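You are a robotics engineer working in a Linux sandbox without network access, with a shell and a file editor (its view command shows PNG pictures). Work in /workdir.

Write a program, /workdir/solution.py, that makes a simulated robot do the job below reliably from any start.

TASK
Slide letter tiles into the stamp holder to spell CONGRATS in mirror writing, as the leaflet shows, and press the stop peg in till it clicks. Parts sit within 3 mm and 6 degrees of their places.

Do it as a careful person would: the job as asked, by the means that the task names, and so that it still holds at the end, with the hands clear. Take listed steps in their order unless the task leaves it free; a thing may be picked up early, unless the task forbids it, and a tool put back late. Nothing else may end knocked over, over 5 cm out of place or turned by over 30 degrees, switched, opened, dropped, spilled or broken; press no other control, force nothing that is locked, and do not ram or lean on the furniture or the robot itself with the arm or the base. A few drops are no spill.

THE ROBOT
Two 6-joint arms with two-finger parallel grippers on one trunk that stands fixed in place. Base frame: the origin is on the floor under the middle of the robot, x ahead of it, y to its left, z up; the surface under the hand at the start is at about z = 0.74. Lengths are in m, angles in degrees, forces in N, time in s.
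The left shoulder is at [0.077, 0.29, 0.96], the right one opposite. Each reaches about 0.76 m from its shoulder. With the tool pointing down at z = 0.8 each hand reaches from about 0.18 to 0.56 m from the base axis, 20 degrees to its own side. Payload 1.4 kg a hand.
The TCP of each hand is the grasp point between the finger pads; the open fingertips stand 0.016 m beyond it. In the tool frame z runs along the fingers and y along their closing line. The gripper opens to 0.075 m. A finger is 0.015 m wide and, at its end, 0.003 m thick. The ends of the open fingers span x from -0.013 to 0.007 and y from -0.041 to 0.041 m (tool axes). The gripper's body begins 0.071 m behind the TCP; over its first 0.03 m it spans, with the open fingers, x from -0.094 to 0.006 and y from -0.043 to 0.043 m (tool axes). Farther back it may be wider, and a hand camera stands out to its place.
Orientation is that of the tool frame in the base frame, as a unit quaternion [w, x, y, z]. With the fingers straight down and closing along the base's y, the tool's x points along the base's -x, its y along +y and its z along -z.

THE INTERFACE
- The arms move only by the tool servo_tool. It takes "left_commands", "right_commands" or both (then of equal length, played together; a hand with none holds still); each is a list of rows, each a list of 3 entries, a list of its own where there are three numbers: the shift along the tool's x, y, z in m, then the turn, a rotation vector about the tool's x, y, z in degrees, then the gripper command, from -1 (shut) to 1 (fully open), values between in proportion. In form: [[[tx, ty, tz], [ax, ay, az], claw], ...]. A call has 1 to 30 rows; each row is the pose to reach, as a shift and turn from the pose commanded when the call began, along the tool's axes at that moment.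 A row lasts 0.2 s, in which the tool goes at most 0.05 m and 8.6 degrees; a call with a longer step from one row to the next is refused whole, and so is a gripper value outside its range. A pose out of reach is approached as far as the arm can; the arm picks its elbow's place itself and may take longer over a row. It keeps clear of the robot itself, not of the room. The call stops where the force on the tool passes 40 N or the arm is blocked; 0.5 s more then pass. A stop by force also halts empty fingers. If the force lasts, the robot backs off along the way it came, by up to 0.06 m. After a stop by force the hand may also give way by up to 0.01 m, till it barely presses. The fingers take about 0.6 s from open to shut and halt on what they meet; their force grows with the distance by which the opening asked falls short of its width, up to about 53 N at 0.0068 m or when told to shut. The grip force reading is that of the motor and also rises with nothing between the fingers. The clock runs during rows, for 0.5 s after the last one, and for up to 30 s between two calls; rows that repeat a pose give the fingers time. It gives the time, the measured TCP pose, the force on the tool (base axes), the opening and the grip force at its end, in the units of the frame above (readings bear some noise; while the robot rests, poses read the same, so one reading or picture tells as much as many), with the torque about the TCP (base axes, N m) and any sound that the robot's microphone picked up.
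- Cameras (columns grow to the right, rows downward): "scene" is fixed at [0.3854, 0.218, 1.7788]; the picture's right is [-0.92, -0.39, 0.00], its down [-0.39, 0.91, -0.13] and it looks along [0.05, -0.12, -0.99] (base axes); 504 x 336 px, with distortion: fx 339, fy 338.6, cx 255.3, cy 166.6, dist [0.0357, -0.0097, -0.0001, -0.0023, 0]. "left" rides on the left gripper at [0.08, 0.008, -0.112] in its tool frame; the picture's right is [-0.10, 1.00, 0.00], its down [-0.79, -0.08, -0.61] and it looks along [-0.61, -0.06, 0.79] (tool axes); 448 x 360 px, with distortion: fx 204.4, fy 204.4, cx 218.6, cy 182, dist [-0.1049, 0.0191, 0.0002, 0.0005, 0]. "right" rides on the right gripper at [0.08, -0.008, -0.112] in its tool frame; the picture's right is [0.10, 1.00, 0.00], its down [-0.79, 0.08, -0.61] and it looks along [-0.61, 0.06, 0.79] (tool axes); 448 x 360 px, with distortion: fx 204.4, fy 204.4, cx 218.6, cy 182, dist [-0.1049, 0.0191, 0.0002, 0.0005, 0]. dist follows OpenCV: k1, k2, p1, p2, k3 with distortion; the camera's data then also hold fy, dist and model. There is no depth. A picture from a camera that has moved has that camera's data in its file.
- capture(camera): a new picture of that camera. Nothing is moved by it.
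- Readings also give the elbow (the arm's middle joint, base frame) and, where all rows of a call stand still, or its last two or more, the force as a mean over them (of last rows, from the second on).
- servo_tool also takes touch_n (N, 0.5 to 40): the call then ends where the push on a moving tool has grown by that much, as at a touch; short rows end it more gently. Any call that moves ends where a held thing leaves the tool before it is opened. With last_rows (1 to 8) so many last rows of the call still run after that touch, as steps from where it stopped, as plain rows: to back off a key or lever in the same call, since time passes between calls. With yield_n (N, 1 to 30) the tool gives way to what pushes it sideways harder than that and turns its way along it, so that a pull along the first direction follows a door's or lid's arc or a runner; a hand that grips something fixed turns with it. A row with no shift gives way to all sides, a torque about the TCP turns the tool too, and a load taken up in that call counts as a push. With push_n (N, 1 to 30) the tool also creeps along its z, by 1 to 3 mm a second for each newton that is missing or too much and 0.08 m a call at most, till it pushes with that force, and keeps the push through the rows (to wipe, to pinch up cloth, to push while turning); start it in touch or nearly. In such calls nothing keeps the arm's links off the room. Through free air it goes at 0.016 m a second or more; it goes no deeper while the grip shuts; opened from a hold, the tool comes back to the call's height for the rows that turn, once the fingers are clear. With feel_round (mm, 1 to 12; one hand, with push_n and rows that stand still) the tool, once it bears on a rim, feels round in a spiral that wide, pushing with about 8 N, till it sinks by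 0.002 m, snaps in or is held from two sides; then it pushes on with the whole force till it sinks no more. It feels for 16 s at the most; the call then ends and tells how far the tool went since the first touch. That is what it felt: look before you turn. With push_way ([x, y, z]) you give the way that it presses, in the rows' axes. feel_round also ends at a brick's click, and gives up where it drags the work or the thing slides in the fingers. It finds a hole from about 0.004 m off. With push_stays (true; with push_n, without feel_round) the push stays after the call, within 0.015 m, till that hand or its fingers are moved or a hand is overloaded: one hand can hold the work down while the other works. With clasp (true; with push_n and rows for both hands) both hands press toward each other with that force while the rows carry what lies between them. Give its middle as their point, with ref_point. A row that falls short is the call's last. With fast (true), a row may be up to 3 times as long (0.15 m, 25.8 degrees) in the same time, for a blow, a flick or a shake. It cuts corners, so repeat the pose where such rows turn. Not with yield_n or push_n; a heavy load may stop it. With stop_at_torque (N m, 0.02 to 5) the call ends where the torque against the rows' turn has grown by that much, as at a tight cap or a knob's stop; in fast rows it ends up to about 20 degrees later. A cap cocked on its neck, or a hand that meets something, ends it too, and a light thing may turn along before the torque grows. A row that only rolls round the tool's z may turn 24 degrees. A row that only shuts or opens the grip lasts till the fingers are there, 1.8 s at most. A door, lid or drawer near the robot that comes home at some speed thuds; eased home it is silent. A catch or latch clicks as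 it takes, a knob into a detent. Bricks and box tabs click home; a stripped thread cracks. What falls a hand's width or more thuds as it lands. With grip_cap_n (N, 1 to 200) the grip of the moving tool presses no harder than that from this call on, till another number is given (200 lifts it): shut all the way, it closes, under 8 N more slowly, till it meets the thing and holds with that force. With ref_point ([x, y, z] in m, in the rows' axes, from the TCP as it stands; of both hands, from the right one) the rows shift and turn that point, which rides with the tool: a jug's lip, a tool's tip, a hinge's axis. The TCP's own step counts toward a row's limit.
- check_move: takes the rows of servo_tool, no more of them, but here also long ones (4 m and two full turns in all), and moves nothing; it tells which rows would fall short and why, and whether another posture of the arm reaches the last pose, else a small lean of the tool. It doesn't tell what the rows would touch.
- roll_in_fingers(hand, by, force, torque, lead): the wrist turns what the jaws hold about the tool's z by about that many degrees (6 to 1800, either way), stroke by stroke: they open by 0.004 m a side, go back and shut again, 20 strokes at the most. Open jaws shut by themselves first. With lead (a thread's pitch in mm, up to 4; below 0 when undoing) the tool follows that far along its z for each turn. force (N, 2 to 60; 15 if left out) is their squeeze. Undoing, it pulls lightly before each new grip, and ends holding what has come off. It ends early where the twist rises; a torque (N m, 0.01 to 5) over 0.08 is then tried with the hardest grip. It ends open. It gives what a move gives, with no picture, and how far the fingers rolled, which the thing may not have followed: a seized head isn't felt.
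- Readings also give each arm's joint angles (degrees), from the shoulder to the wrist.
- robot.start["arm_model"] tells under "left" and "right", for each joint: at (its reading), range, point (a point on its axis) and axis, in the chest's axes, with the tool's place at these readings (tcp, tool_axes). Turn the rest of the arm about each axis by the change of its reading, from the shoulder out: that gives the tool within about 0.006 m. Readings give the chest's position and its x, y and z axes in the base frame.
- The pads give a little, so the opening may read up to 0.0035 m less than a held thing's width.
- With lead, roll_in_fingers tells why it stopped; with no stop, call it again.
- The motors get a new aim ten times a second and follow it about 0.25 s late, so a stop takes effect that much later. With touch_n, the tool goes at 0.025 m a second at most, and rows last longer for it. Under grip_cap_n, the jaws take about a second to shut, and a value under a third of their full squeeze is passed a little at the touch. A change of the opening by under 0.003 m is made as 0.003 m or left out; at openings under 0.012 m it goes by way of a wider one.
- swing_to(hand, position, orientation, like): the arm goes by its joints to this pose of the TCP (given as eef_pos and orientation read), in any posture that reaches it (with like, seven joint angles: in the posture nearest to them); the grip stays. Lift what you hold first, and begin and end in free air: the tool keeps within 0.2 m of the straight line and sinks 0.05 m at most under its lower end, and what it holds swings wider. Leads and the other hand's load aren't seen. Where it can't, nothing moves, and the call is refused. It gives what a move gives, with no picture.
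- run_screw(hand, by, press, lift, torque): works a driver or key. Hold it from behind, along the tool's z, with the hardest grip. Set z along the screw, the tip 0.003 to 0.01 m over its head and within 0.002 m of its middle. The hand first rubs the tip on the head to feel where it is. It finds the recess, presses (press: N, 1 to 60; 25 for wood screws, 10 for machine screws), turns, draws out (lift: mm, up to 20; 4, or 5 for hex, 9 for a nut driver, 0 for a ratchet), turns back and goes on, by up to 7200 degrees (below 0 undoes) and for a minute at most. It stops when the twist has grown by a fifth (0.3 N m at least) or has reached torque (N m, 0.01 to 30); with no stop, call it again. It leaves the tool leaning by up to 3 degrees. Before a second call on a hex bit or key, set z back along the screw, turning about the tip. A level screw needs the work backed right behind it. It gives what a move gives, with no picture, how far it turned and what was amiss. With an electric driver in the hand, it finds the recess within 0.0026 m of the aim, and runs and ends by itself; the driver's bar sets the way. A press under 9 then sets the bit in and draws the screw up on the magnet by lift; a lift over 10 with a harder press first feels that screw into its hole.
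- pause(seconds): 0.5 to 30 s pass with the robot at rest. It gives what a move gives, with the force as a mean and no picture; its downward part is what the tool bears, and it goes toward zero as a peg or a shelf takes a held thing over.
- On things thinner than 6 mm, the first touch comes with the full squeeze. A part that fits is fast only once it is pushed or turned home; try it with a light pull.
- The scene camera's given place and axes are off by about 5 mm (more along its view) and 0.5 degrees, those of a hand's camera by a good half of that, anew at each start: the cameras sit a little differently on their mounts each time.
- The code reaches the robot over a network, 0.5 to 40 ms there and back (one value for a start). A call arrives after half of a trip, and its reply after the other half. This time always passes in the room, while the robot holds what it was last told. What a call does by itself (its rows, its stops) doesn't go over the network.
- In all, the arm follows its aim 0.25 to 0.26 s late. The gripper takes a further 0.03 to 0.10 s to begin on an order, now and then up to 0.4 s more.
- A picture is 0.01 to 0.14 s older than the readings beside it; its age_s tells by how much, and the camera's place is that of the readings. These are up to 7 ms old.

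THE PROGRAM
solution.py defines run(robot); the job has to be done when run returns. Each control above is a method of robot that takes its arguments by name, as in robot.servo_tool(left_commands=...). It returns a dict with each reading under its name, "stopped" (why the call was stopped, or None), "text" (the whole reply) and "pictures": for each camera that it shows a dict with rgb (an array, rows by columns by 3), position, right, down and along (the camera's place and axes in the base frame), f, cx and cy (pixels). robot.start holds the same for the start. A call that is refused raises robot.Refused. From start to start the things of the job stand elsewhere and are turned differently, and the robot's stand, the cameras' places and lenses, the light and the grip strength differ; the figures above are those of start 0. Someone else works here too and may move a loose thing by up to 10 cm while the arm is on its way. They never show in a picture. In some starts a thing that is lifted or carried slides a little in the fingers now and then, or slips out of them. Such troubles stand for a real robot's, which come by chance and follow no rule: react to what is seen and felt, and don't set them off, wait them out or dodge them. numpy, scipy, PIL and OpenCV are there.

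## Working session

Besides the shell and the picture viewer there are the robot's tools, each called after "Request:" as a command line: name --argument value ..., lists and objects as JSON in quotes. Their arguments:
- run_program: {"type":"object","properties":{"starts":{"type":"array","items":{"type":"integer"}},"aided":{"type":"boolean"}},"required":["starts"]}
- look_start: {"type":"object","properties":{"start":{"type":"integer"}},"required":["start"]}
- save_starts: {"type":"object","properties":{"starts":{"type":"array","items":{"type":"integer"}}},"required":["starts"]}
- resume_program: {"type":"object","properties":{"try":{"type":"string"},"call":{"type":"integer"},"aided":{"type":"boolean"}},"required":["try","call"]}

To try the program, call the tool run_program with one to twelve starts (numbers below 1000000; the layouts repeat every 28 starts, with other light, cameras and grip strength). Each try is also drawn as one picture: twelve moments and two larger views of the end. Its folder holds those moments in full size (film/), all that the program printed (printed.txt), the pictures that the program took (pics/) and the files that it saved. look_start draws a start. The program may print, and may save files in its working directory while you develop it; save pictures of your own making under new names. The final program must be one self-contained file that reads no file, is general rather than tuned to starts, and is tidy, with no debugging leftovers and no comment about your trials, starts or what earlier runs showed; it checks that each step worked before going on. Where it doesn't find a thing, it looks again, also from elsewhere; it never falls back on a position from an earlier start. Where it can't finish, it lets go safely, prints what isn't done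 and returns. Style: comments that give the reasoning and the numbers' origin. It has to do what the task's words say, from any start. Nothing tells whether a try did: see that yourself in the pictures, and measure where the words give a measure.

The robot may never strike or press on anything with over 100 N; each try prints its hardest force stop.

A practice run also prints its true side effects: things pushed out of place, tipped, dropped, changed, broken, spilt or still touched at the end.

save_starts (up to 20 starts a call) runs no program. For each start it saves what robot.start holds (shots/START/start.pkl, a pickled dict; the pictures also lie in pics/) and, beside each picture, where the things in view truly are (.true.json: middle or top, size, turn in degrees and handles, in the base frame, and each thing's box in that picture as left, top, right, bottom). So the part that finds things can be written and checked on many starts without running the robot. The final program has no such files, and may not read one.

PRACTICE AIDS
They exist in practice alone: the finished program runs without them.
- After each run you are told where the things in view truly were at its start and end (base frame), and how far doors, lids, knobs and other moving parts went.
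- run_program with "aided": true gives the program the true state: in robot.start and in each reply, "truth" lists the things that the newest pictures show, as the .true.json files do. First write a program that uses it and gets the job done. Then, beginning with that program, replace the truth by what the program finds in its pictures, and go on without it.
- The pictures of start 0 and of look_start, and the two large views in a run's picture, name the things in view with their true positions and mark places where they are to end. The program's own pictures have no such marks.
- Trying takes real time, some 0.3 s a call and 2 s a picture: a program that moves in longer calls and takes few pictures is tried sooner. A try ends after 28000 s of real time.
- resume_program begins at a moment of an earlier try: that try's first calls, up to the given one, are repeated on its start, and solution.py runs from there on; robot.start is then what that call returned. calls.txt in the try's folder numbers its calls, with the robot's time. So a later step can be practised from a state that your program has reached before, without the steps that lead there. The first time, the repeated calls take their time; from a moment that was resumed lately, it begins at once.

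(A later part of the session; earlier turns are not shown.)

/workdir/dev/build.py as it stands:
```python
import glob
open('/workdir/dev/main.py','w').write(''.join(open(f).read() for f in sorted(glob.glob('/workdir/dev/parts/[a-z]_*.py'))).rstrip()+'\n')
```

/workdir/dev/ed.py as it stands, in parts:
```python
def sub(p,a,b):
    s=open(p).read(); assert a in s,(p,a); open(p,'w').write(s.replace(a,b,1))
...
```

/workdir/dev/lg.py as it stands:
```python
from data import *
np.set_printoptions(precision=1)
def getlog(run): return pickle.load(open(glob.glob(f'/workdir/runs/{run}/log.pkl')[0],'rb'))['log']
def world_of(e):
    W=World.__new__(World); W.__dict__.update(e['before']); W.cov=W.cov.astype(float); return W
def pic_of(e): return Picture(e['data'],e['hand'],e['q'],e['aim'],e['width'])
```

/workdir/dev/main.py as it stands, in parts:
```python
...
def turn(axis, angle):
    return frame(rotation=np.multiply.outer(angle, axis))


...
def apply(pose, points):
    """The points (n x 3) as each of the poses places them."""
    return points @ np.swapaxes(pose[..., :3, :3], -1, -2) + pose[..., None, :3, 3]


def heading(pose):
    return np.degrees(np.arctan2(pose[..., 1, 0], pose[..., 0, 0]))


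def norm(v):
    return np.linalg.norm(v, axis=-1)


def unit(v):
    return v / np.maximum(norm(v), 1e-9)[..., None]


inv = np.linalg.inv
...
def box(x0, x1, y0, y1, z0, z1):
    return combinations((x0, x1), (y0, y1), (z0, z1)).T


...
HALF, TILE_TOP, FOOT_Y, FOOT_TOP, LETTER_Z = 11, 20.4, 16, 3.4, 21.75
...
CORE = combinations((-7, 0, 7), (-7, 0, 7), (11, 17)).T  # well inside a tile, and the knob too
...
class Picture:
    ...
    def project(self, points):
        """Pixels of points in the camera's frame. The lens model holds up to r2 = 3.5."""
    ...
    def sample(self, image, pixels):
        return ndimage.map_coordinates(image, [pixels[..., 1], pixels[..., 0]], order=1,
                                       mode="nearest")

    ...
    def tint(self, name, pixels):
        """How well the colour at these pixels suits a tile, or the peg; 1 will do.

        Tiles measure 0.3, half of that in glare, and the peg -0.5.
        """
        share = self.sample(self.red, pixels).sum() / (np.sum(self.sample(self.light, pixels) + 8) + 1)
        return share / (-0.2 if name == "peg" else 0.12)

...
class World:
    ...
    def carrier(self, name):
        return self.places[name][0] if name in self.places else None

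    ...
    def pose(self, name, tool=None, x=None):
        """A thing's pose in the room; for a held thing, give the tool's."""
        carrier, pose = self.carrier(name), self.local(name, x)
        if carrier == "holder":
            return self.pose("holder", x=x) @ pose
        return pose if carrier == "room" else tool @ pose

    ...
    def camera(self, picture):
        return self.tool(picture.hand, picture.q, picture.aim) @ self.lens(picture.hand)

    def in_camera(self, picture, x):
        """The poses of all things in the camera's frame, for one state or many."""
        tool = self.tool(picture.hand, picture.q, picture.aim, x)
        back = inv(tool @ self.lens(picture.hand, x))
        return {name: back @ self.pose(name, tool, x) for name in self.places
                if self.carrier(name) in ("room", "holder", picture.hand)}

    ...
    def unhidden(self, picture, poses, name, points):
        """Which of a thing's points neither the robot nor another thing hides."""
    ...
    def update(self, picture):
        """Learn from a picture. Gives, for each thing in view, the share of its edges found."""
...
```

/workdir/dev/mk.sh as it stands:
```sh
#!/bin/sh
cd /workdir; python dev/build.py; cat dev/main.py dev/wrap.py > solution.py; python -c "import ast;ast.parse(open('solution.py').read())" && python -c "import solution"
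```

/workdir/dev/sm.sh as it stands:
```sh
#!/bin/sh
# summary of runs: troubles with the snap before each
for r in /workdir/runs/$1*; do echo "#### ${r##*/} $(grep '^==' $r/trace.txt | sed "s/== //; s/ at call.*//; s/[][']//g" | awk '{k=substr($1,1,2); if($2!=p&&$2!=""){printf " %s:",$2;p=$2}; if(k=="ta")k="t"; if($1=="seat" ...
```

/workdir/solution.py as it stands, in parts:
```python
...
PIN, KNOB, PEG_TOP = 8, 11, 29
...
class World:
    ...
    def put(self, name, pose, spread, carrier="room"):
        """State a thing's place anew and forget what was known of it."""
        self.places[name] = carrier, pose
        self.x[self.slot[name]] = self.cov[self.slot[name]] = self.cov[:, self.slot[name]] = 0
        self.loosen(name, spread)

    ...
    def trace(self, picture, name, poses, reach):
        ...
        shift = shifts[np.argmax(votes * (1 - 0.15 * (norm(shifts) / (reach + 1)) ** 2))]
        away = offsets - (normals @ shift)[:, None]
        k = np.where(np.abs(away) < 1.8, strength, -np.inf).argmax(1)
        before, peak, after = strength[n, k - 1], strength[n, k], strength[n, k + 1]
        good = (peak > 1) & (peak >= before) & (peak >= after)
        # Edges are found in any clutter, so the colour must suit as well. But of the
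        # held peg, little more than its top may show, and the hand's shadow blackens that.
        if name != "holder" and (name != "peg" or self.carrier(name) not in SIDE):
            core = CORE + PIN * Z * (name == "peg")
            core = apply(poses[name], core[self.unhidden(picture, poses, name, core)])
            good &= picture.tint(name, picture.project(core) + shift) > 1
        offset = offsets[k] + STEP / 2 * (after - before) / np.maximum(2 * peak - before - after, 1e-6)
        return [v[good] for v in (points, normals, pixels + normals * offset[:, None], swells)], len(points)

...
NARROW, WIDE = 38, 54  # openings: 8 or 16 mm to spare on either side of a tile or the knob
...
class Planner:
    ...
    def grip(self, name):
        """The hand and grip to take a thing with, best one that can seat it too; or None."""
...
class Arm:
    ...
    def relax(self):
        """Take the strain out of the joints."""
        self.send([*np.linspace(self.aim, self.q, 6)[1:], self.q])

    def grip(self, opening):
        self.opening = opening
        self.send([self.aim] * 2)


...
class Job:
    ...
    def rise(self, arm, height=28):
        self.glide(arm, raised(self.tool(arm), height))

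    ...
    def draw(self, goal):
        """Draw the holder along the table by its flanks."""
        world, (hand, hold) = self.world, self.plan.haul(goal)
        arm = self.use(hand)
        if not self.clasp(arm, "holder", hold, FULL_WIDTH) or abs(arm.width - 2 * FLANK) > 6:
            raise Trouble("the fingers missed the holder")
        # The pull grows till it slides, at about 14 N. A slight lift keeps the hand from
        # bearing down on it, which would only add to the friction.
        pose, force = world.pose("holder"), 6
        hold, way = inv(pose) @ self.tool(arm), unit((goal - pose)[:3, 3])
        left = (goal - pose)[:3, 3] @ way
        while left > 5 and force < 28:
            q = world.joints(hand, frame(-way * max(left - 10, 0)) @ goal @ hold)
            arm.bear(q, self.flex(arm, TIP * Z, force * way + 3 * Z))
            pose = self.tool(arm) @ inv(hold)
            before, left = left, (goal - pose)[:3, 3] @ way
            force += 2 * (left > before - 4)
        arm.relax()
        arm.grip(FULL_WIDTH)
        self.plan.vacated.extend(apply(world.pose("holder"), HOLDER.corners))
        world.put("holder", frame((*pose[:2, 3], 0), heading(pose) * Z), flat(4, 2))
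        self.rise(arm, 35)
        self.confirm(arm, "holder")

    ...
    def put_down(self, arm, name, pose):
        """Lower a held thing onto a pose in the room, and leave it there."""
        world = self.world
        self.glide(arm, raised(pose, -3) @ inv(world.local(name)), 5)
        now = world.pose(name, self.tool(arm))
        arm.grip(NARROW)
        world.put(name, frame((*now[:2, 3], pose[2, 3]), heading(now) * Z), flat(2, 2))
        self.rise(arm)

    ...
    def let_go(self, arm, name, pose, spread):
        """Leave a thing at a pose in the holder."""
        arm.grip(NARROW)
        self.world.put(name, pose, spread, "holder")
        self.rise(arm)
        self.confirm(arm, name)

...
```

```bash
cd /workdir; cat dev/parts/a_geom.py | sed -n 1,158p; cat dev/parts/b_shapes.py | cut -c1-200
```

```text
"""Set CONGRATS in mirror writing in the stamp holder and lock it with the stop peg.

The arms are soft and read their pose wrongly by degrees, while a tile fits the holder
with under 2 mm to spare. So one Kalman filter (World) learns the arms' errors and the
things' places together from the hand cameras, and every step is aimed, and afterwards
checked, by a picture.

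Lengths are in mm and angles in degrees. The room frame is the base frame, but with
z counted from the table top.
"""
import contextlib
import itertools

import cv2
import numpy as np
from scipy import ndimage
from scipy.spatial import ConvexHull
from scipy.spatial.transform import Rotation

# ---------------------------------------------------------------------------- poses

X, Y, Z = np.eye(3)
TABLE = 740 * Z


def frame(position=(0, 0, 0), rotation=(0, 0, 0)):
    """4 x 4 poses from positions and rotation vectors; leading axes broadcast."""
    p, r = np.broadcast_arrays(np.asarray(position, float), np.asarray(rotation, float))
    pose = np.zeros(p.shape[:-1] + (4, 4))
    turned = Rotation.from_rotvec(np.radians(r.reshape(-1, 3))).as_matrix()
    pose[..., :3, :3] = turned.reshape(p.shape + (3,))
    pose[..., :3, 3] = p
    pose[..., 3, 3] = 1
    return pose


def turn(axis, angle):
    return frame(rotation=np.multiply.outer(angle, axis))


def twist(pose):
    """The position and rotation vector of poses, as six numbers."""
    r = Rotation.from_matrix(pose[..., :3, :3].reshape(-1, 3, 3)).as_rotvec(degrees=True)
    return np.concatenate([pose[..., :3, 3], r.reshape(pose.shape[:-2] + (3,))], -1)


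def apply(pose, points):
    """The points (n x 3) as each of the poses places them."""
    return points @ np.swapaxes(pose[..., :3, :3], -1, -2) + pose[..., None, :3, 3]


def heading(pose):
    return np.degrees(np.arctan2(pose[..., 1, 0], pose[..., 0, 0]))


def norm(v):
    return np.linalg.norm(v, axis=-1)


def unit(v):
    return v / np.maximum(norm(v), 1e-9)[..., None]


inv = np.linalg.inv


def hanging(position, yaw, tilt=0, lean=0):
    """Tool poses with the fingers down and the camera looking towards yaw.

    tilt swings the fingertips towards yaw, about their closing line; lean sideways.
    """
    return frame(position) @ turn(Z, yaw) @ turn(-Y, tilt) @ turn(X, lean) @ turn(Y, 180)


# ----------------------------------------------------------------------- kinematics

# The chain of robot.start["arm_model"], restated with all joints at zero: turntable,
# shoulder, elbow, wrist pitch, wrist yaw, roll. The limits leave room for friction.
SIDE = {"left": 1, "right": -1}
LINKS = np.array([(0, 0, 0), (20, 0, 0), (0, 0, 264), (-60, 0, 245), (0, 0, 74), (0, 0, 0)])
AXES = np.array([Z, Y, Y, Y, X, Z])
TCP = np.array([44, 0, 166.3])
LOW = np.array([-100, -40, 21, -84, -60, -114])
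HIGH = np.array([100, 112, 165, 84, 60, 114])
# Rough masses (kg) and mass centres of the links. Only their proportions count: what
# a given load does to a joint is learned on the way.
MASSES = np.array([0, 1.5, 1.0, 0.45, 0.4, 0.7])
CENTRES = np.array([(0, 0, 0), (0, 0, 132), (-30, 0, 122), (0, 0, 52), (0, 0, 0), (5, 0, 60)])


def shoulder(hand):
    return np.array([60, 300 * SIDE[hand], 220.0])


def chain(hand, q):
    """The frames of the six joints and of the tool."""
    frames = [frame(shoulder(hand))]
    for link, axis, angle in zip(LINKS, AXES, np.moveaxis(q, -1, 0)):
        frames.append(frames[-1] @ frame(link, np.multiply.outer(angle, axis)))
    return np.stack(frames[1:] + [frames[-1] @ frame(TCP)], -3)


def forward(hand, q):
    return chain(hand, q)[..., -1, :, :]


def backward(hand, pose, straightest):
    """Elbow-up joint angles. With the elbow at its straightest, the pose may fall short."""
    wrist = pose[..., :3, 3] - pose[..., :3, :3] @ TCP - shoulder(hand)
    table = np.degrees(np.arctan2(wrist[..., 1], wrist[..., 0]))
    m = turn(-Z, table) @ pose
    pitch = np.arctan2(m[..., 0, 2], m[..., 2, 2]) % (2 * np.pi)
    out = norm(wrist[..., :2]) - LINKS[1, 0] - LINKS[4, 2] * np.sin(pitch)
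    up = wrist[..., 2] - LINKS[4, 2] * np.cos(pitch)
    upper, fore = norm(LINKS[2:4])
    crank = np.arctan2(-LINKS[3, 0], LINKS[3, 2])
    bend = np.arccos(np.clip((out**2 + up**2 - upper**2 - fore**2) / (2 * upper * fore), -1, 1))
    bend = np.maximum(bend, np.radians(straightest) - crank)
    lift = np.arctan2(out, up) - np.arctan2(fore * np.sin(bend), upper + fore * np.cos(bend))
    elbow = bend + crank
    yaw, roll = -np.arcsin(np.clip(m[..., 1, 2], -1, 1)), np.arctan2(m[..., 1, 0], m[..., 1, 1])
    return np.stack([table, *np.degrees([lift, elbow, pitch - lift - elbow, yaw, roll])], -1)


def slack(q):
    """How far the joint nearest to its limit is from it."""
    return np.minimum(q - LOW, HIGH - q).min(-1)


def load(q):
    """The torque (N m) that the arm's weight puts on each joint."""
    frames = chain("left", q)[..., :6, :3, :]
    centres = np.einsum("...jab,jb->...ja", frames[..., :3], CENTRES) + frames[..., 3]
    moment = np.flip(np.cumsum(np.flip(MASSES[:, None] * centres, -2), -2), -2)
    moment -= np.cumsum(MASSES[::-1])[::-1, None] * frames[..., 3]
    return np.einsum("...ja,...jab,jb->...j", np.cross(moment, -9.81e-3 * Z), frames[..., :3], AXES)


def jacobian(hand, q, point):
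    """How a frame fixed to the tool moves, in its own axes, per degree of each joint."""
    poses = forward(hand, q + np.vstack([np.zeros(6), 0.01 * np.eye(6)])) @ point
    return twist(inv(poses[0]) @ poses[1:]).T / 0.01


def room(position):
    return 1000 * np.array(position) - TABLE


def read_joints(hand, reply):
    """The joint angles read to 0.1 degrees only, so the finer TCP reading is blended in."""
    j, s = reply[hand + "_joint angles"], -SIDE[hand]
    q = np.array([s * j[0], j[1], j[3], j[4], s * (j[5] - 90), s * j[6]])
    tool = forward(hand, q)
    moves = tool[:3, :3] @ jacobian(hand, q, np.eye(4))[:3]
    miss = room(reply[hand + "_eef_pos"]) - tool[:3, 3]
    return q + moves.T @ np.linalg.solve(moves @ moves.T + 3 * np.eye(3), miss)


# --------------------------------------------------------------------------- shapes
# All sizes were measured in calibrated close-ups. Each thing's origin is the middle of
# its underside.


def combinations(*ranges):
    return np.array(list(itertools.product(*ranges)), float).T


def box(x0, x1, y0, y1, z0, z1):
    return combinations((x0, x1), (y0, y1), (z0, z1)).T


def level(outline, z):
    return np.array([(x, y, z) for x, y in outline], float)


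def prism(outline, z0, z1):
    return np.vstack([level(outline, z0), level(outline, z1)])


def arc(x, y, rx, ry, start=0, end=360):
    angles = np.radians(np.linspace(start, end, round(abs(end - start) / 22.5) + 1))
    return [(x + rx * np.cos(a), y + ry * np.sin(a)) for a in angles]


def bevelled(x, y):
    """A rectangle's closed outline, with 1 mm off its corners."""
    side = [(x, 1 - y), (x, y - 1), (x - 1, y), (1 - x, y)]
    return side + [(-a, -b) for a, b in side] + side[:1]


def wires(outline, z0, z1):
    """All edges of the prism over a closed outline."""
    low, high = level(outline, z0), level(outline, z1)
    return [low, high, *zip(low[1:], high[1:])]


def pieces(lines, length):
    """Cut polylines into pieces of about this length; gives their middles and spans."""
    middles, spans = [], []
    for a, b in (pair for line in lines for pair in zip(line, line[1:])):
        a, span = np.array(a, float), np.subtract(b, a)
        n = max(1, round(norm(span) / length))
        middles += [a + span * (i + 0.5) / n for i in range(n)]
        spans += [span / n] * n
    return np.array(middles), np.array(spans)


class Solid:
    """A union of convex parts, each given by its corners."""

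    def __init__(self, *parts):
        faces = [np.unique(ConvexHull(part).equations.round(5), axis=0) for part in parts]
        self.corners = np.vstack(parts)
        self.faces = np.vstack(faces)
        self.firsts = np.cumsum([0] + [len(f) for f in faces[:-1]])

    def heights(self, points):
        return points @ self.faces[:, :3].T + self.faces[:, 3]

    def distance(self, points):
        """Negative inside; outside never more than the true distance."""
        return np.maximum.reduceat(self.heights(points), self.firsts, -1).min(-1)

    def entry(self, eye, points, swell=0.0):
        """Where the rays from the eye (0) through the points (1) enter; inf if never."""
        a, b = self.heights(eye) - swell, self.heights(points) - swell
        t = a / np.where(a == b, -1e-9, a - b)
        enter = np.maximum.reduceat(np.where(a > b, t, -np.inf), self.firsts, -1)
        leave = np.minimum.reduceat(np.where(a > b, np.inf, t), self.firsts, -1)
        return np.where((enter < leave) & (leave > 0), enter, np.inf).min(-1)


# A tile is a pink cube on a foot that stands out along y, with a dark letter on top.
HALF, TILE_TOP, FOOT_Y, FOOT_TOP, LETTER_Z = 11, 20.4, 16, 3.4, 21.75
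BODY, FOOT = bevelled(HALF, HALF), bevelled(HALF, FOOT_Y)
TILE_EDGES = pieces(wires(BODY, 0.3, TILE_TOP) + wires(FOOT, 0.3, FOOT_TOP), 5)
TILE_RIM = pieces([level(BODY, TILE_TOP)], 5)
TILE = Solid(np.vstack([prism(BODY, 0.3, TILE_TOP), TILE_RIM[0]]), prism(FOOT, 0.3, FOOT_TOP))
# The middle lines of the letters, mirrored as on the tiles, upright along y. E and Y
# are spare tiles: they are known so as not to be taken for others.
STROKE = 2.6
HALF_S = [(-5.4, 5.3), (-3, 7.1), (0, 7.6), (3.2, 7.1), (5.8, 5), (6.2, 2.6), (4.2, 0.5), (0, 0)]
GLYPHS = {
    "S": [HALF_S, [(-x, -y) for x, y in HALF_S]],
    "T": [[(-6.6, 7.4), (6.6, 7.4)], [(0, 7.4), (0, -7.4)]],
    "A": [[(-7, -7.4), (-0.4, 7.4), (0.4, 7.4), (7, -7.4)], [(-5, -3.3), (5, -3.3)]],
    "R": [[(5.3, -7.4), (5.3, 7.5), *arc(-1.5, 3.6, 4.2, 3.9, 90, 270), (5.3, -0.3)],
          [(-1, -1), (-6, -7.4)]],
    "G": [[*arc(0.3, 0, 6.7, 7.5, 135, -178), (-0.2, -0.3)]],
    "N": [[(-6, 7.4), (-6, -7.4)], [(-5.3, -7.4), (5.3, 7.4)], [(6, 7.4), (6, -7.4)]],
    "O": [arc(0, 0, 6.7, 7.5)],
    "C": [arc(-0.3, 0, 6.7, 7.5, -135, 135)],
    "E": [[(-5, 7.5), (5.3, 7.5), (5.3, -7.5), (-5, -7.5)], [(5.3, 0), (-3.3, 0)]],
    "Y": [[(-6.3, 7.4), (0, -0.5), (6.3, 7.4)], [(0, -0.5), (0, -7.4)]],
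}
GLYPH_LINES = {letter: pieces([level(line, LETTER_Z) for line in lines], 3)
               for letter, lines in GLYPHS.items()}
REVERSIBLE = "SNO"  # these look the same upside down
WORD = "CONGRATS"[::-1]  # the leaflet's order: the S goes in first, to the closed end

# The holder is a T slot along x, closed at -x. At +x its lips are cut away, which leaves
# a flared bay for loading, with the peg's hole in its floor.
END, FLANK, FLOOR, WALL_TOP, LIP_TOP = 111, 29, 14, 18.1, 21
STOP, SLOT, LIP_END, THROAT, MOUTH, HOLE = -101.2, 11.7, 73.1, 16.4, 18.5, 87.1
LIP = [(STOP, SLOT), (67.6, SLOT), (LIP_END, 14.5), (LIP_END, FLANK), (-END, FLANK)]
WALL = [(LIP_END, FLANK), (LIP_END, THROAT), (END, MOUTH), (END, FLANK), (LIP_END, FLANK)]
MIRROR = np.array([1, -1, 1])
HALF_PARTS = [prism(LIP, WALL_TOP, LIP_TOP), prism(WALL, 0, WALL_TOP),
              box(-END, LIP_END, THROAT, FLANK, 0, WALL_TOP)]
HALF_LINES = [level([(STOP, 0), *LIP, (-END, 0)], LIP_TOP), level(LIP[:2], WALL_TOP),
              level(WALL, WALL_TOP), level([*WALL[1:3], (END, 0)], FLOOR),
              level([(-END, 0), (-END, FLANK), (END, FLANK), (END, 0)], 0),
              level([(STOP, 0), (STOP, SLOT)], FLOOR), prism([(END, MOUTH)], FLOOR, WALL_TOP),
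              prism([(END, FLANK)], 0, WALL_TOP), prism([(-END, FLANK)], 0, LIP_TOP)]
HOLDER = Solid(box(-END, END, -FLANK, FLANK, 0, FLOOR), box(-END, STOP, -FLANK, FLANK, 0, LIP_TOP),
               *HALF_PARTS, *(part * MIRROR for part in HALF_PARTS))
HOLDER_EDGES = pieces([*HALF_LINES, *(line * MIRROR for line in HALF_LINES),
                       level(arc(HOLE, 0, 5.5, 5.5), FLOOR)], 9)

PLACES = {name: -90 + 21.9 * i for i, name in enumerate(WORD)}  # shoulder to shoulder
ROW = Solid(box(-END, END, -HALF, HALF, FLOOR, FLOOR + TILE_TOP))  # the room for tiles

# The peg is a teal knob on a pin; it stands in a wooden block as high as the holder's floor.
PIN, KNOB, PEG_TOP = 8, 11, 29
PEG = Solid(prism(arc(0, 0, KNOB, KNOB), PIN, PEG_TOP), prism(arc(0, 0, 4, 4), 0, PIN))
PEG_EDGES = pieces(wires(arc(0, 0, KNOB, KNOB), PIN, PEG_TOP), 6)
BLOCK = Solid(prism(arc(0, 0, 29, 29), 0, FLOOR))  # 40 mm square, turned any way

SOLIDS = {"holder": HOLDER, "peg": PEG, **dict.fromkeys(GLYPHS, TILE)}
EDGES = {"holder": HOLDER_EDGES, "peg": PEG_EDGES, **dict.fromkeys(GLYPHS, TILE_EDGES)}

CORE = combinations((-7, 0, 7), (-7, 0, 7), (11, 17)).T  # well inside a tile, and the knob too

PINCH = 14 * Z  # about where the jaws hold a thing
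TIP = 16  # the fingertips stand this far beyond the TCP
FULL_WIDTH = 75


def finger(width):
    """A wedge that thickens outwards and away from the camera, in tool axes."""
    y = width / 2
    return np.vstack([box(-4, 6, y, y + 3, TIP, TIP), box(-55, 6, y, y + 28, -60, -60)])


def ribs(width, count):
    """This many points along each long edge of both fingers."""
    points = np.linspace(*np.split(finger(width), 2), count).reshape(-1, 3)
    return np.unique(np.vstack([points, points * MIRROR]), axis=0)


def gripper(width):
    """The fingers at this opening, their slides, the body and its motor."""
    y = width / 2 + 30
    return [finger(width), finger(width) * MIRROR, box(-60, 6, -y, y, -72, -58),
            box(-94, 6, -43, 43, -102, -68), box(-76, -12, -32, 32, -200, -100)]


# The plate that the arms stand on overhangs the table and hides what lies near it.
PLATE = Solid(box(-200, 182, -600, 600, 60, 107))
CAMERA = Rotation.from_rotvec([0, -0.65, 0]).apply(box(-17, 17, -26, 26, -17, 17)) + (88, 0, -122)
```

```bash
cd /workdir/dev; cat ed.py; cat > t40.py <<'E'
from lg import *
L={e['n']:e for e in getlog('027_start7') if e['kind']=='snap'}
for n in (824,834):
    e=L[n]; W=world_of(e); P=pic_of(e); W.update(P); poses=W.in_camera(P,W.x)
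    for up in (8,11):
        core=CORE+up*Z; k=W.unhidden(P,poses,'peg',core)
        print(n,up,k.sum(),P.tint('peg',P.project(apply(poses['peg'],core[k]))))
E
python t40.py
```

```text
def sub(p,a,b):
    s=open(p).read(); assert a in s,(p,a); open(p,'w').write(s.replace(a,b,1))
def between(p,a,b,new):
    s=open(p).read(); i=s.index(a); j=s.index(b,i) if b else len(s); open(p,'w').write(s[:i]+new+s[j:])
A,B,C,D,E,F,G=('/workdir/dev/parts/%s.py'%n for n in 'a_geom b_shapes c_picture d_world e_plan f_arm g_job'.split())
824 8 15 1.1334642
824 11 15 1.6013701
834 8 15 2.1763594
834 11 15 2.6707244
```

```bash
cd /workdir/dev; python - <<'E'
from ed import *
sub(D,'core = CORE + PIN * Z * (name == "peg")','core = CORE + (PIN + 3) * Z * (name == "peg")')
sub(G,'''        arm.grip(NARROW)
        self.world.put(name, pose, spread, "holder")
        self.rise(arm)''','''        self.world.put(name, pose, spread, "holder")
        arm.grip(NARROW)
        self.rise(arm)''')
sub(G,'''                    break
        arm.relax()
        return arm.clicked''','''                    break
            arm.relax()
        return arm.clicked''')
E
cp -r parts parts_028; sh mk.sh; rm -f /workdir/trace.txt; wc -l ../solution.py
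```

```text
1888 ../solution.py
```

Request:
run_program --starts '[46,50,28,31,32,33]' --aided true

```text
start 46: the program ran to its end; ended at 1515 s after 846 calls; force stops 0; side effects: none; picture: runs/028_start46/film.png
truly, at the start (base frame, m): stamp holder middle [0.41, 0.071, 0.751], turned -121.0 degrees; letter s tile middle [0.66, 0.102, 0.752], turned -164.0 degrees; letter t tile middle [0.355, -0.107, 0.752], turned 30.0 degrees; letter a tile middle [0.477, -0.084, 0.752], turned -100.0 degrees; letter r tile middle [0.601, -0.05, 0.752], turned 24.0 degrees; letter g tile middle [0.178, -0.203, 0.752], turned 159.0 degrees; letter n tile middle [0.407, -0.059, 0.752], turned 130.0 degrees; letter o tile middle [0.606, 0.266, 0.752], turned -91.0 degrees; letter c tile middle [0.708, 0.134, 0.752], turned 42.0 degrees; teal stop peg middle [0.229, -0.16, 0.761], turned 112.0 degrees; letter y tile middle [0.403, -0.17, 0.752], turned -119.0 degrees; peg block middle [0.229, -0.16, 0.747], turned -158.0 degrees; letter e tile middle [0.587, 0.113, 0.752], turned -144.0 degrees; red velvet bar middle [0.187, -0.364, 0.753], turned -126.0 degrees
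truly, at the end (base frame, m): stamp holder middle [0.41, 0.072, 0.751], turned -121.0 degrees; letter s tile middle [0.455, 0.149, 0.766], turned 59.0 degrees; letter t tile middle [0.445, 0.13, 0.766], turned -121.0 degrees; letter a tile middle [0.434, 0.111, 0.766], turned -121.0 degrees; letter r tile middle [0.423, 0.093, 0.766], turned -121.0 degrees; letter g tile middle [0.411, 0.074, 0.766], turned -121.0 degrees; letter n tile middle [0.4, 0.055, 0.766], turned 59.0 degrees; letter o tile middle [0.389, 0.036, 0.766], turned -121.0 degrees; letter c tile middle [0.378, 0.018, 0.766], turned -121.0 degrees; teal stop peg middle [0.365, -0.003, 0.761], turned -40.0 degrees; red velvet bar middle [0.187, -0.364, 0.753], turned -126.0 degrees; peg block middle [0.23, -0.16, 0.747], turned -158.0 degrees; letter y tile middle [0.403, -0.17, 0.752], turned -119.0 degrees
truly, parts that move: pink box inner wall turns from 90 (shut) to 0 (open) degrees: -0 at the start, -0 to -0 on the way, -0 at the end; pink box right front ear turns from 90 (shut) to 0 (open) degrees: -0 at the start, -0 to -0 on the way, -0 at the end
the left hand fell short
the left hand fell short
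G is not where it should be
G is not where it should be
holder is not where it should be

start 50: the program ran to its end; ended at 1104 s after 674 calls; force stops 0; side effects: none; picture: runs/028_start50/film.png
truly, at the start (base frame, m): stamp holder middle [0.516, 0.223, 0.751], turned 46.0 degrees; letter s tile middle [0.603, -0.083, 0.752], turned -122.0 degrees; letter t tile middle [0.415, 0.084, 0.752], turned 143.0 degrees; letter a tile middle [0.251, -0.296, 0.752], turned 177.0 degrees; letter r tile middle [0.447, -0.2, 0.752], turned 76.0 degrees; letter g tile middle [0.411, -0.041, 0.752], turned 161.0 degrees; letter n tile middle [0.547, 0.01, 0.752], turned -126.0 degrees; letter o tile middle [0.445, 0.025, 0.752], turned 74.0 degrees; letter c tile middle [0.29, -0.092, 0.752], turned -86.0 degrees; teal stop peg middle [0.247, -0.175, 0.761], turned 148.0 degrees; peg block middle [0.247, -0.175, 0.747], turned -122.0 degrees; letter y tile middle [0.368, -0.205, 0.752], turned -119.0 degrees; letter e tile middle [0.552, 0.078, 0.752], turned -144.0 degrees; red velvet bar middle [0.152, -0.4, 0.753], turned -126.0 degrees; stamp leaflet middle [0.681, -0.208, 0.873], turned -137.0 degrees
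truly, at the end (base frame, m): stamp holder middle [0.533, 0.243, 0.751], turned 49.0 degrees; letter s tile middle [0.475, 0.174, 0.766], turned -131.0 degrees; letter t tile middle [0.489, 0.191, 0.766], turned 49.0 degrees; letter a tile middle [0.503, 0.207, 0.766], turned 49.0 degrees; letter r tile middle [0.517, 0.224, 0.766], turned 49.0 degrees; letter g tile middle [0.532, 0.241, 0.766], turned 49.0 degrees; letter n tile middle [0.546, 0.257, 0.766], turned -131.0 degrees; letter o tile middle [0.561, 0.274, 0.766], turned -130.0 degrees; letter c tile middle [0.576, 0.291, 0.766], turned 50.0 degrees; teal stop peg middle [0.59, 0.308, 0.761], turned -132.0 degrees; red velvet bar middle [0.152, -0.4, 0.753], turned -126.0 degrees; letter y tile middle [0.368, -0.205, 0.752], turned -119.0 degrees; peg block middle [0.247, -0.176, 0.747], turned -122.0 degrees
truly, parts that move: pink box front wall turns from 90 (shut) to 0 (open) degrees: -0 at the start, -0 to -0 on the way, -0 at the end; pink box right front ear turns from 90 (shut) to 0 (open) degrees: -0 at the start, -0 to -0 on the way, -0 at the end

start 28: the program ran to its end; ended at 1030 s after 647 calls; force stops 0; side effects: none; picture: runs/028_start28/film.png
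truly, at the start (base frame, m): stamp holder middle [0.432, 0.091, 0.751], turned 32.0 degrees; letter s tile middle [0.624, 0.032, 0.752], turned -102.0 degrees; letter t tile middle [0.496, -0.103, 0.752], turned -137.0 degrees; letter a tile middle [0.438, -0.083, 0.752], turned -20.0 degrees; letter r tile middle [0.571, 0.216, 0.752], turned -128.0 degrees; letter g tile middle [0.471, -0.026, 0.752], turned 163.0 degrees; letter n tile middle [0.303, -0.156, 0.752], turned 180.0 degrees; letter o tile middle [0.692, 0.064, 0.752], turned 55.0 degrees; letter c tile middle [0.553, -0.087, 0.752], turned -36.0 degrees; teal stop peg middle [0.283, -0.232, 0.761], turned 175.0 degrees; peg block middle [0.283, -0.232, 0.747], turned -95.0 degrees; letter y tile middle [0.368, -0.205, 0.752], turned -119.0 degrees; letter e tile middle [0.552, 0.078, 0.752], turned -144.0 degrees; red velvet bar middle [0.152, -0.4, 0.753], turned -126.0 degrees
truly, at the end (base frame, m): stamp holder middle [0.432, 0.091, 0.751], turned 32.0 degrees; letter s tile middle [0.355, 0.044, 0.766], turned -148.0 degrees; letter t tile middle [0.374, 0.055, 0.766], turned 32.0 degrees; letter a tile middle [0.392, 0.067, 0.766], turned 32.0 degrees; letter r tile middle [0.411, 0.078, 0.766], turned 32.0 degrees; letter g tile middle [0.429, 0.09, 0.766], turned 32.0 degrees; letter n tile middle [0.448, 0.101, 0.766], turned -148.0 degrees; letter o tile middle [0.466, 0.113, 0.766], turned 32.0 degrees; letter c tile middle [0.485, 0.124, 0.766], turned 32.0 degrees; teal stop peg middle [0.505, 0.137, 0.761], turned -67.0 degrees; peg block middle [0.284, -0.232, 0.747], turned -95.0 degrees; red velvet bar middle [0.152, -0.4, 0.753], turned -126.0 degrees; letter y tile middle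 [0.368, -0.205, 0.752], turned -119.0 degrees
truly, parts that move: pink box inner wall turns from 90 (shut) to 0 (open) degrees: -0 at the start, -0 to -0 on the way, -0 at the end

start 31: the program ran to its end; ended at 1034 s after 587 calls; force stops 0; side effects: none; picture: runs/028_start31/film.png
truly, at the start (base frame, m): stamp holder middle [0.473, -0.127, 0.751], turned 51.0 degrees; letter s tile middle [0.69, -0.146, 0.752], turned -156.0 degrees; letter t tile middle [0.373, -0.078, 0.752], turned -6.0 degrees; letter a tile middle [0.541, 0.014, 0.752], turned 24.0 degrees; letter r tile middle [0.423, -0.027, 0.752], turned -123.0 degrees; letter g tile middle [0.312, -0.309, 0.752], turned -59.0 degrees; letter n tile middle [0.524, -0.185, 0.752], turned -173.0 degrees; letter o tile middle [0.585, -0.211, 0.752], turned -53.0 degrees; letter c tile middle [0.458, 0.067, 0.752], turned -22.0 degrees; teal stop peg middle [0.34, -0.226, 0.761], turned 153.0 degrees; red velvet bar middle [0.223, -0.47, 0.753], turned -126.0 degrees; blondie middle [0.156, -0.53, 0.753], turned -143.0 degrees; lemon bar middle [0.159, -0.407, 0.753], turned -139.0 degrees; brownie middle [0.092, -0.467, 0.753], turned -130.0 degrees; peg block middle [0.34, -0.226, 0.747], turned -117.0 degrees; letter y tile middle [0.438, -0.276, 0.752], turned -119.0 degrees
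truly, at the end (base frame, m): stamp holder middle [0.473, -0.127, 0.751], turned 51.0 degrees; letter s tile middle [0.417, -0.197, 0.766], turned -129.0 degrees; letter t tile middle [0.43, -0.18, 0.766], turned 51.0 degrees; letter a tile middle [0.444, -0.163, 0.766], turned 51.0 degrees; letter r tile middle [0.458, -0.146, 0.766], turned 51.0 degrees; letter g tile middle [0.471, -0.129, 0.766], turned 51.0 degrees; letter n tile middle [0.485, -0.112, 0.766], turned -129.0 degrees; letter o tile middle [0.499, -0.095, 0.766], turned 51.0 degrees; letter c tile middle [0.513, -0.078, 0.766], turned 51.0 degrees; teal stop peg middle [0.528, -0.059, 0.761], turned -111.0 degrees; peg block middle [0.34, -0.226, 0.747], turned -117.0 degrees; letter y tile middle [0.438, -0.276, 0.752], turned -119.0 degrees
truly, parts that move: pink box inner wall turns from 90 (shut) to 0 (open) degrees: -0 at the start, -0 to -0 on the way, -0 at the end

start 32: the program ran to its end; ended at 1288 s after 750 calls; force stops 0; side effects: none; picture: runs/028_start32/film.png
truly, at the start (base frame, m): stamp holder middle [0.508, 0.036, 0.751], turned -139.0 degrees; letter s tile middle [0.692, 0.061, 0.752], turned -125.0 degrees; letter t tile middle [0.578, -0.095, 0.752], turned 7.0 degrees; letter a tile middle [0.621, -0.009, 0.752], turned 113.0 degrees; letter r tile middle [0.519, 0.143, 0.752], turned -43.0 degrees; letter g tile middle [0.633, 0.193, 0.752], turned 26.0 degrees; letter n tile middle [0.432, -0.102, 0.752], turned -170.0 degrees; letter o tile middle [0.565, 0.188, 0.752], turned 45.0 degrees; letter c tile middle [0.375, 0.036, 0.752], turned -69.0 degrees; teal stop peg middle [0.328, -0.024, 0.761], turned 154.0 degrees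; peg block middle [0.328, -0.024, 0.747], turned -116.0 degrees; letter y tile middle [0.474, -0.17, 0.752], turned -119.0 degrees; lemon bar middle [0.194, -0.301, 0.753], turned -139.0 degrees; red velvet bar middle [0.258, -0.364, 0.753], turned -126.0 degrees; blondie middle [0.191, -0.424, 0.753], turned -143.0 degrees; letter e tile middle [0.658, 0.113, 0.752], turned -144.0 degrees
truly, at the end (base frame, m): stamp holder middle [0.508, 0.036, 0.751], turned -139.0 degrees; letter s tile middle [0.576, 0.095, 0.766], turned -139.0 degrees; letter t tile middle [0.56, 0.081, 0.766], turned -139.0 degrees; letter a tile middle [0.543, 0.067, 0.766], turned -139.0 degrees; letter r tile middle [0.526, 0.053, 0.766], turned -139.0 degrees; letter g tile middle [0.51, 0.039, 0.766], turned -139.0 degrees; letter n tile middle [0.494, 0.024, 0.766], turned 41.0 degrees; letter o tile middle [0.477, 0.01, 0.766], turned 41.0 degrees; letter c tile middle [0.46, -0.004, 0.766], turned -139.0 degrees; teal stop peg middle [0.442, -0.02, 0.761], turned 150.0 degrees; red velvet bar middle [0.258, -0.364, 0.753], turned -126.0 degrees; lemon bar middle [0.194, -0.301, 0.753], turned -139.0 degrees; blondie middle [0.191, -0.424, 0.753], turned -143.0 degrees; letter y tile middle [0.474, -0.17, 0.752], turned -119.0 degrees
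S is not where it should be
S did not go into its seat
S did not go into its seat

start 33: the program ran to its end; ended at 1086 s after 634 calls; force stops 0; side effects: none; picture: runs/028_start33/film.png
truly, at the start (base frame, m): stamp holder middle [0.525, 0.104, 0.751], turned -132.0 degrees; letter s tile middle [0.666, 0.038, 0.752], turned -162.0 degrees; letter t tile middle [0.495, -0.081, 0.752], turned -121.0 degrees; letter a tile middle [0.404, -0.052, 0.752], turned 9.0 degrees; letter r tile middle [0.289, -0.045, 0.752], turned 159.0 degrees; letter g tile middle [0.338, -0.16, 0.752], turned 20.0 degrees; letter n tile middle [0.581, -0.107, 0.752], turned -173.0 degrees; letter o tile middle [0.608, -0.025, 0.752], turned -88.0 degrees; letter c tile middle [0.369, -0.113, 0.752], turned 65.0 degrees; teal stop peg middle [0.247, -0.174, 0.761], turned 125.0 degrees; peg block middle [0.247, -0.174, 0.747], turned -145.0 degrees; letter y tile middle [0.438, -0.205, 0.752], turned -119.0 degrees; lemon bar middle [0.159, -0.336, 0.753], turned -139.0 degrees; red velvet bar middle [0.223, -0.4, 0.753], turned -126.0 degrees; letter e tile middle [0.622, 0.078, 0.752], turned -144.0 degrees; blondie middle [0.156, -0.46, 0.753], turned -143.0 degrees
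truly, at the end (base frame, m): stamp holder middle [0.525, 0.104, 0.751], turned -132.0 degrees; letter s tile middle [0.585, 0.171, 0.766], turned -132.0 degrees; letter t tile middle [0.57, 0.155, 0.766], turned -132.0 degrees; letter a tile middle [0.556, 0.139, 0.766], turned -132.0 degrees; letter r tile middle [0.541, 0.123, 0.766], turned -132.0 degrees; letter g tile middle [0.526, 0.106, 0.766], turned -132.0 degrees; letter n tile middle [0.512, 0.09, 0.766], turned -132.0 degrees; letter o tile middle [0.497, 0.074, 0.766], turned -132.0 degrees; letter c tile middle [0.483, 0.058, 0.766], turned -132.0 degrees; teal stop peg middle [0.466, 0.04, 0.761], turned -35.0 degrees; red velvet bar middle [0.223, -0.4, 0.753], turned -126.0 degrees; lemon bar middle [0.159, -0.336, 0.753], turned -139.0 degrees; blondie middle [0.156, -0.46, 0.753], turned -143.0 degrees; peg block middle [0.246, -0.172, 0.747], turned -145.0 degrees; letter y tile middle [0.438, -0.205, 0.752], turned -119.0 degrees
truly, parts that move: pink box inner wall turns from 90 (shut) to 0 (open) degrees: -0 at the start, -0 to -0 on the way, -0 at the end
A is not where it should be
A is not where it should be
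N is not where it should be
```

```bash
cd /workdir; sh dev/sm.sh 028; grep -c snap runs/028*/trace.txt
```

```text
#### 028_start28 su, S:t,s,st,t,s,p, T:t,s,st,t,s,p, A:t,s,p, R:t,s,st,t,s,p, G:t,s,p, N:t,s,p, O:t,s,st,t,s,p, C:t,s,p, peg:t,s,pr,
  call 639 servo_tool ['heard: snap']
end {}
cpu 60 calls 647
#### 028_start31 su, S:se,t,s,p, T:t,s,p, A:t,s,p, R:t,s,p, G:t,s,p, N:t,s,p, O:t,s,p, C:t,s,p, peg:t,s,pr,
  call 579 servo_tool ['heard: snap']
end {}
cpu 50 calls 587
#### 028_start32 su, S:t,re,se,t,dr,se,t,s,re,s,re,s,p, T:t,s,st,t,s,p, A:t,s,p, R:t,s,p, G:t,s,p, N:t,s,p, O:t,s,p, C:t,s,p, peg:t,s,pr,
 68 approach l S w54.0 share 0.00 h 0.89 est [-156. 100.2 0. 0. 0. 15.5] true [-194.5 146.6] z0 yaw13 tilt0 << S ?
 179 seat l S w20.8 share 0.95 h 0.92 est [102.2 5.8 20.6 0.6 -2.7 179.8] true [102.2 7.9] z19 yaw-2 tilt1 << S did not go into its seat
 240 seat l S w20.8 share 0.98 h 0.92 est [105.6 0.1 16.9 0.3 0.4 179.9] true [105.5 1. ] z14 yaw-2 tilt5 << S did not go into its seat
  call 742 servo_tool ['heard: snap']
end {}
cpu 78 calls 750
#### 028_start33 su, S:se,t,s,p, T:t,s,p, A:t,s,re,s,re,s,p, R:t,s,p, G:t,s,p, N:t,re,se,t,s,p, O:t,s,p, C:t,s,p, peg:t,s,pr,
 224 seat l A w21.1 share 0.56 h 0.97 est [106. -1.1 14.5 -0.5 0.3 -0.4] true [106.1 -1.3] z14 yaw0 tilt0 << A ?
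 254 seat l A w21.1 share 0.56 h 0.97 est [105.6 -1. 14.2 -0.5 0. -0.1] true [105.4 -2. ] z14 yaw0 tilt1 << A ?
 417 approach r N w53.8 share 0.00 h 1.00 est [119.1 184.8 0. 0. 0. -41. ] true [187.1 150.9] z0 yaw-75 tilt0 << N ?
  call 626 servo_tool ['heard: snap']
end {'peg block': [-1.0, 2.0, 0.0]}
cpu 59 calls 634
#### 028_start46 su, S:se,t,s,p, T:t,s,p, A:t,s,p, R:t,s,st,t,s,p, G:t,dr,re,t,dr,re,t,dr,t,dr,re,se,t,dr,re,se,t,dr,t,s,re,su,s,p, N:t,s,p, O:t,s,p, C:t,dr,se,t,s,st,t,s,p, peg:t,s,pr,
  call 342 servo_tool ["left hand out of reach, approached as far as the arm can: row 4 (row 4: the arm would meet the robot's body; short by 0.004 m 
 341 approach l G w0.0 share -1.00 h 0.70 est [355.1 -60. 0. 0. 0. -80.3] true [354.4 -57.7] z0 yaw-80 tilt0 << the left hand fell short
  call 360 servo_tool ["left hand out of reach, approached as far as the arm can: row 3 (row 3: the arm would meet the robot's body; short by 0.008 m 
 359 approach l G w0.0 share -1.00 h 0.58 est [355.1 -59.5 0. 0. 0. -80.3] true [354.4 -57.7] z0 yaw-80 tilt0 << the left hand fell short
 393 approach r G w0.0 share -1.00 h 0.92 est [344. -40.5 0. 0. 0. -82. ] true [343. -38.9] z0 yaw-82 tilt0 << G ?
 410 approach r G w0.0 share -1.00 h 0.89 est [344.1 -40.7 0. 0. 0. -82.4] true [343. -38.9] z0 yaw-82 tilt0 << G ?
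 456 seat l G w20.9 share 0.85 h 0.56 est [105.4 -4.6 19.8 -0.6 0.3 -0.4] true [104.4 -4.9] z20 yaw-1 tilt1 << holder ?
  call 838 servo_tool ['heard: snap']
end {}
cpu 90 calls 846
#### 028_start50 su,H, S:t,s,st,t,s,p, T:t,s,p, A:t,s,st,t,s,p, R:t,s,st,t,s,p, G:t,s,p, N:t,s,p, O:t,s,p, C:t,s,p, peg:t,s,pr,H,
  call 649 servo_tool ['heard: snap']
end {'holder': [17.0, 20.0, 0.0]}
cpu 62 calls 674
runs/028_start28/trace.txt:1
runs/028_start31/trace.txt:1
runs/028_start32/trace.txt:1
runs/028_start33/trace.txt:1
runs/028_start46/trace.txt:1
runs/028_start50/trace.txt:1
```

View /workdir/runs/028_start46/film.png

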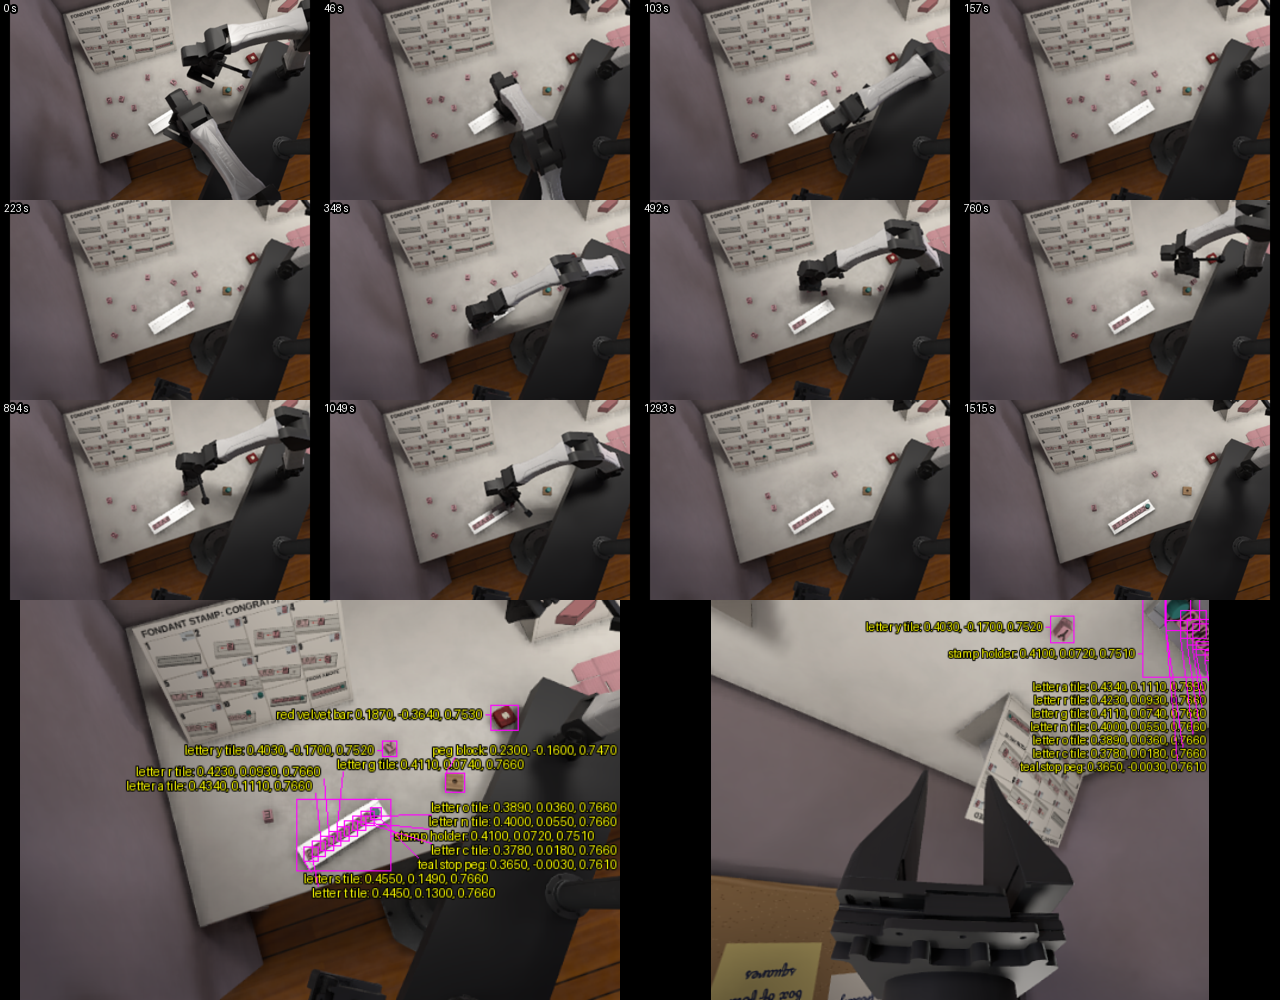

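```bash
cd /workdir/dev; cat lg.py; cat > t41.py <<'E'
from lg import *
import cv2,glob,os
# mean rectified top of each tile in its TRUE yaw; then its difference from its own half turn
g=np.arange(-13,13.01,0.125); spots=np.stack(np.meshgrid(g,g[::-1],[LETTER_Z]),-1)[:,:,0]
acc={k:[] for k in 'SNOC'}
for r in sorted(glob.glob('/workdir/runs/02[28]_*')):
    if not os.path.exists(r+'/log.pkl'): continue
    for e in getlog(os.path.basename(r)):
        if e['kind']!='snap' or e['where'] not in('approach','slide','stand_down','search','take'): continue
        W=world_of(e); P=pic_of(e); done=False
        for k in acc:
            if W.carrier(k) not in('room','holder') or k not in e['T'] or 'holder' not in e['T']: continue
            p=W.pose(k); cam=W.camera(P); ray=cam[:3,3]-p[:3,3]
            if unit(ray)[2]<0.85 or norm(ray)>210: continue
            if not done: sh=W.update(P); done=True
            if sh.get(k,0)<0.85 or W.carrier(k) not in('room','holder'): continue
            p=W.pose(k); cam=W.camera(P)
            d=(heading(p)-e['T'][k][1]+180)%360-180
            if abs(d)>90: p=p@turn(Z,180)
            poses=W.in_camera(P,W.x)
            if not W.unhidden(P,poses,k,box(-9,9,-9,9,22,22)).all(): continue
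            im=P.sample(P.light,P.project(apply(inv(cam)@p,spots.reshape(-1,3)))).reshape(len(g),len(g))
            c=im[24:-24,24:-24]; acc[k].append((im-c.mean())/c.std())
rows=[]
for k,v in acc.items():
    m=np.mean(v,0); print(k,len(v),'rms diff',np.sqrt(np.mean((m-m[::-1,::-1])[24:-24,24:-24]**2)).round(3))
    rows.append(np.vstack([128+60*m,128+60*m[::-1,::-1],128+120*(m-m[::-1,::-1])]))
cv2.imwrite('m.png',np.clip(np.hstack(rows),0,255).astype(np.uint8))
E
timeout 550 python t41.py
```

```text
from data import *
np.set_printoptions(precision=1)
def getlog(run): return pickle.load(open(glob.glob(f'/workdir/runs/{run}/log.pkl')[0],'rb'))['log']
def world_of(e):
    W=World.__new__(World); W.__dict__.update(e['before']); W.cov=W.cov.astype(float); return W
def pic_of(e): return Picture(e['data'],e['hand'],e['q'],e['aim'],e['width'])
S 63 rms diff 0.172
N 78 rms diff 0.086
O 58 rms diff 0.176
C 52 rms diff 0.889
```

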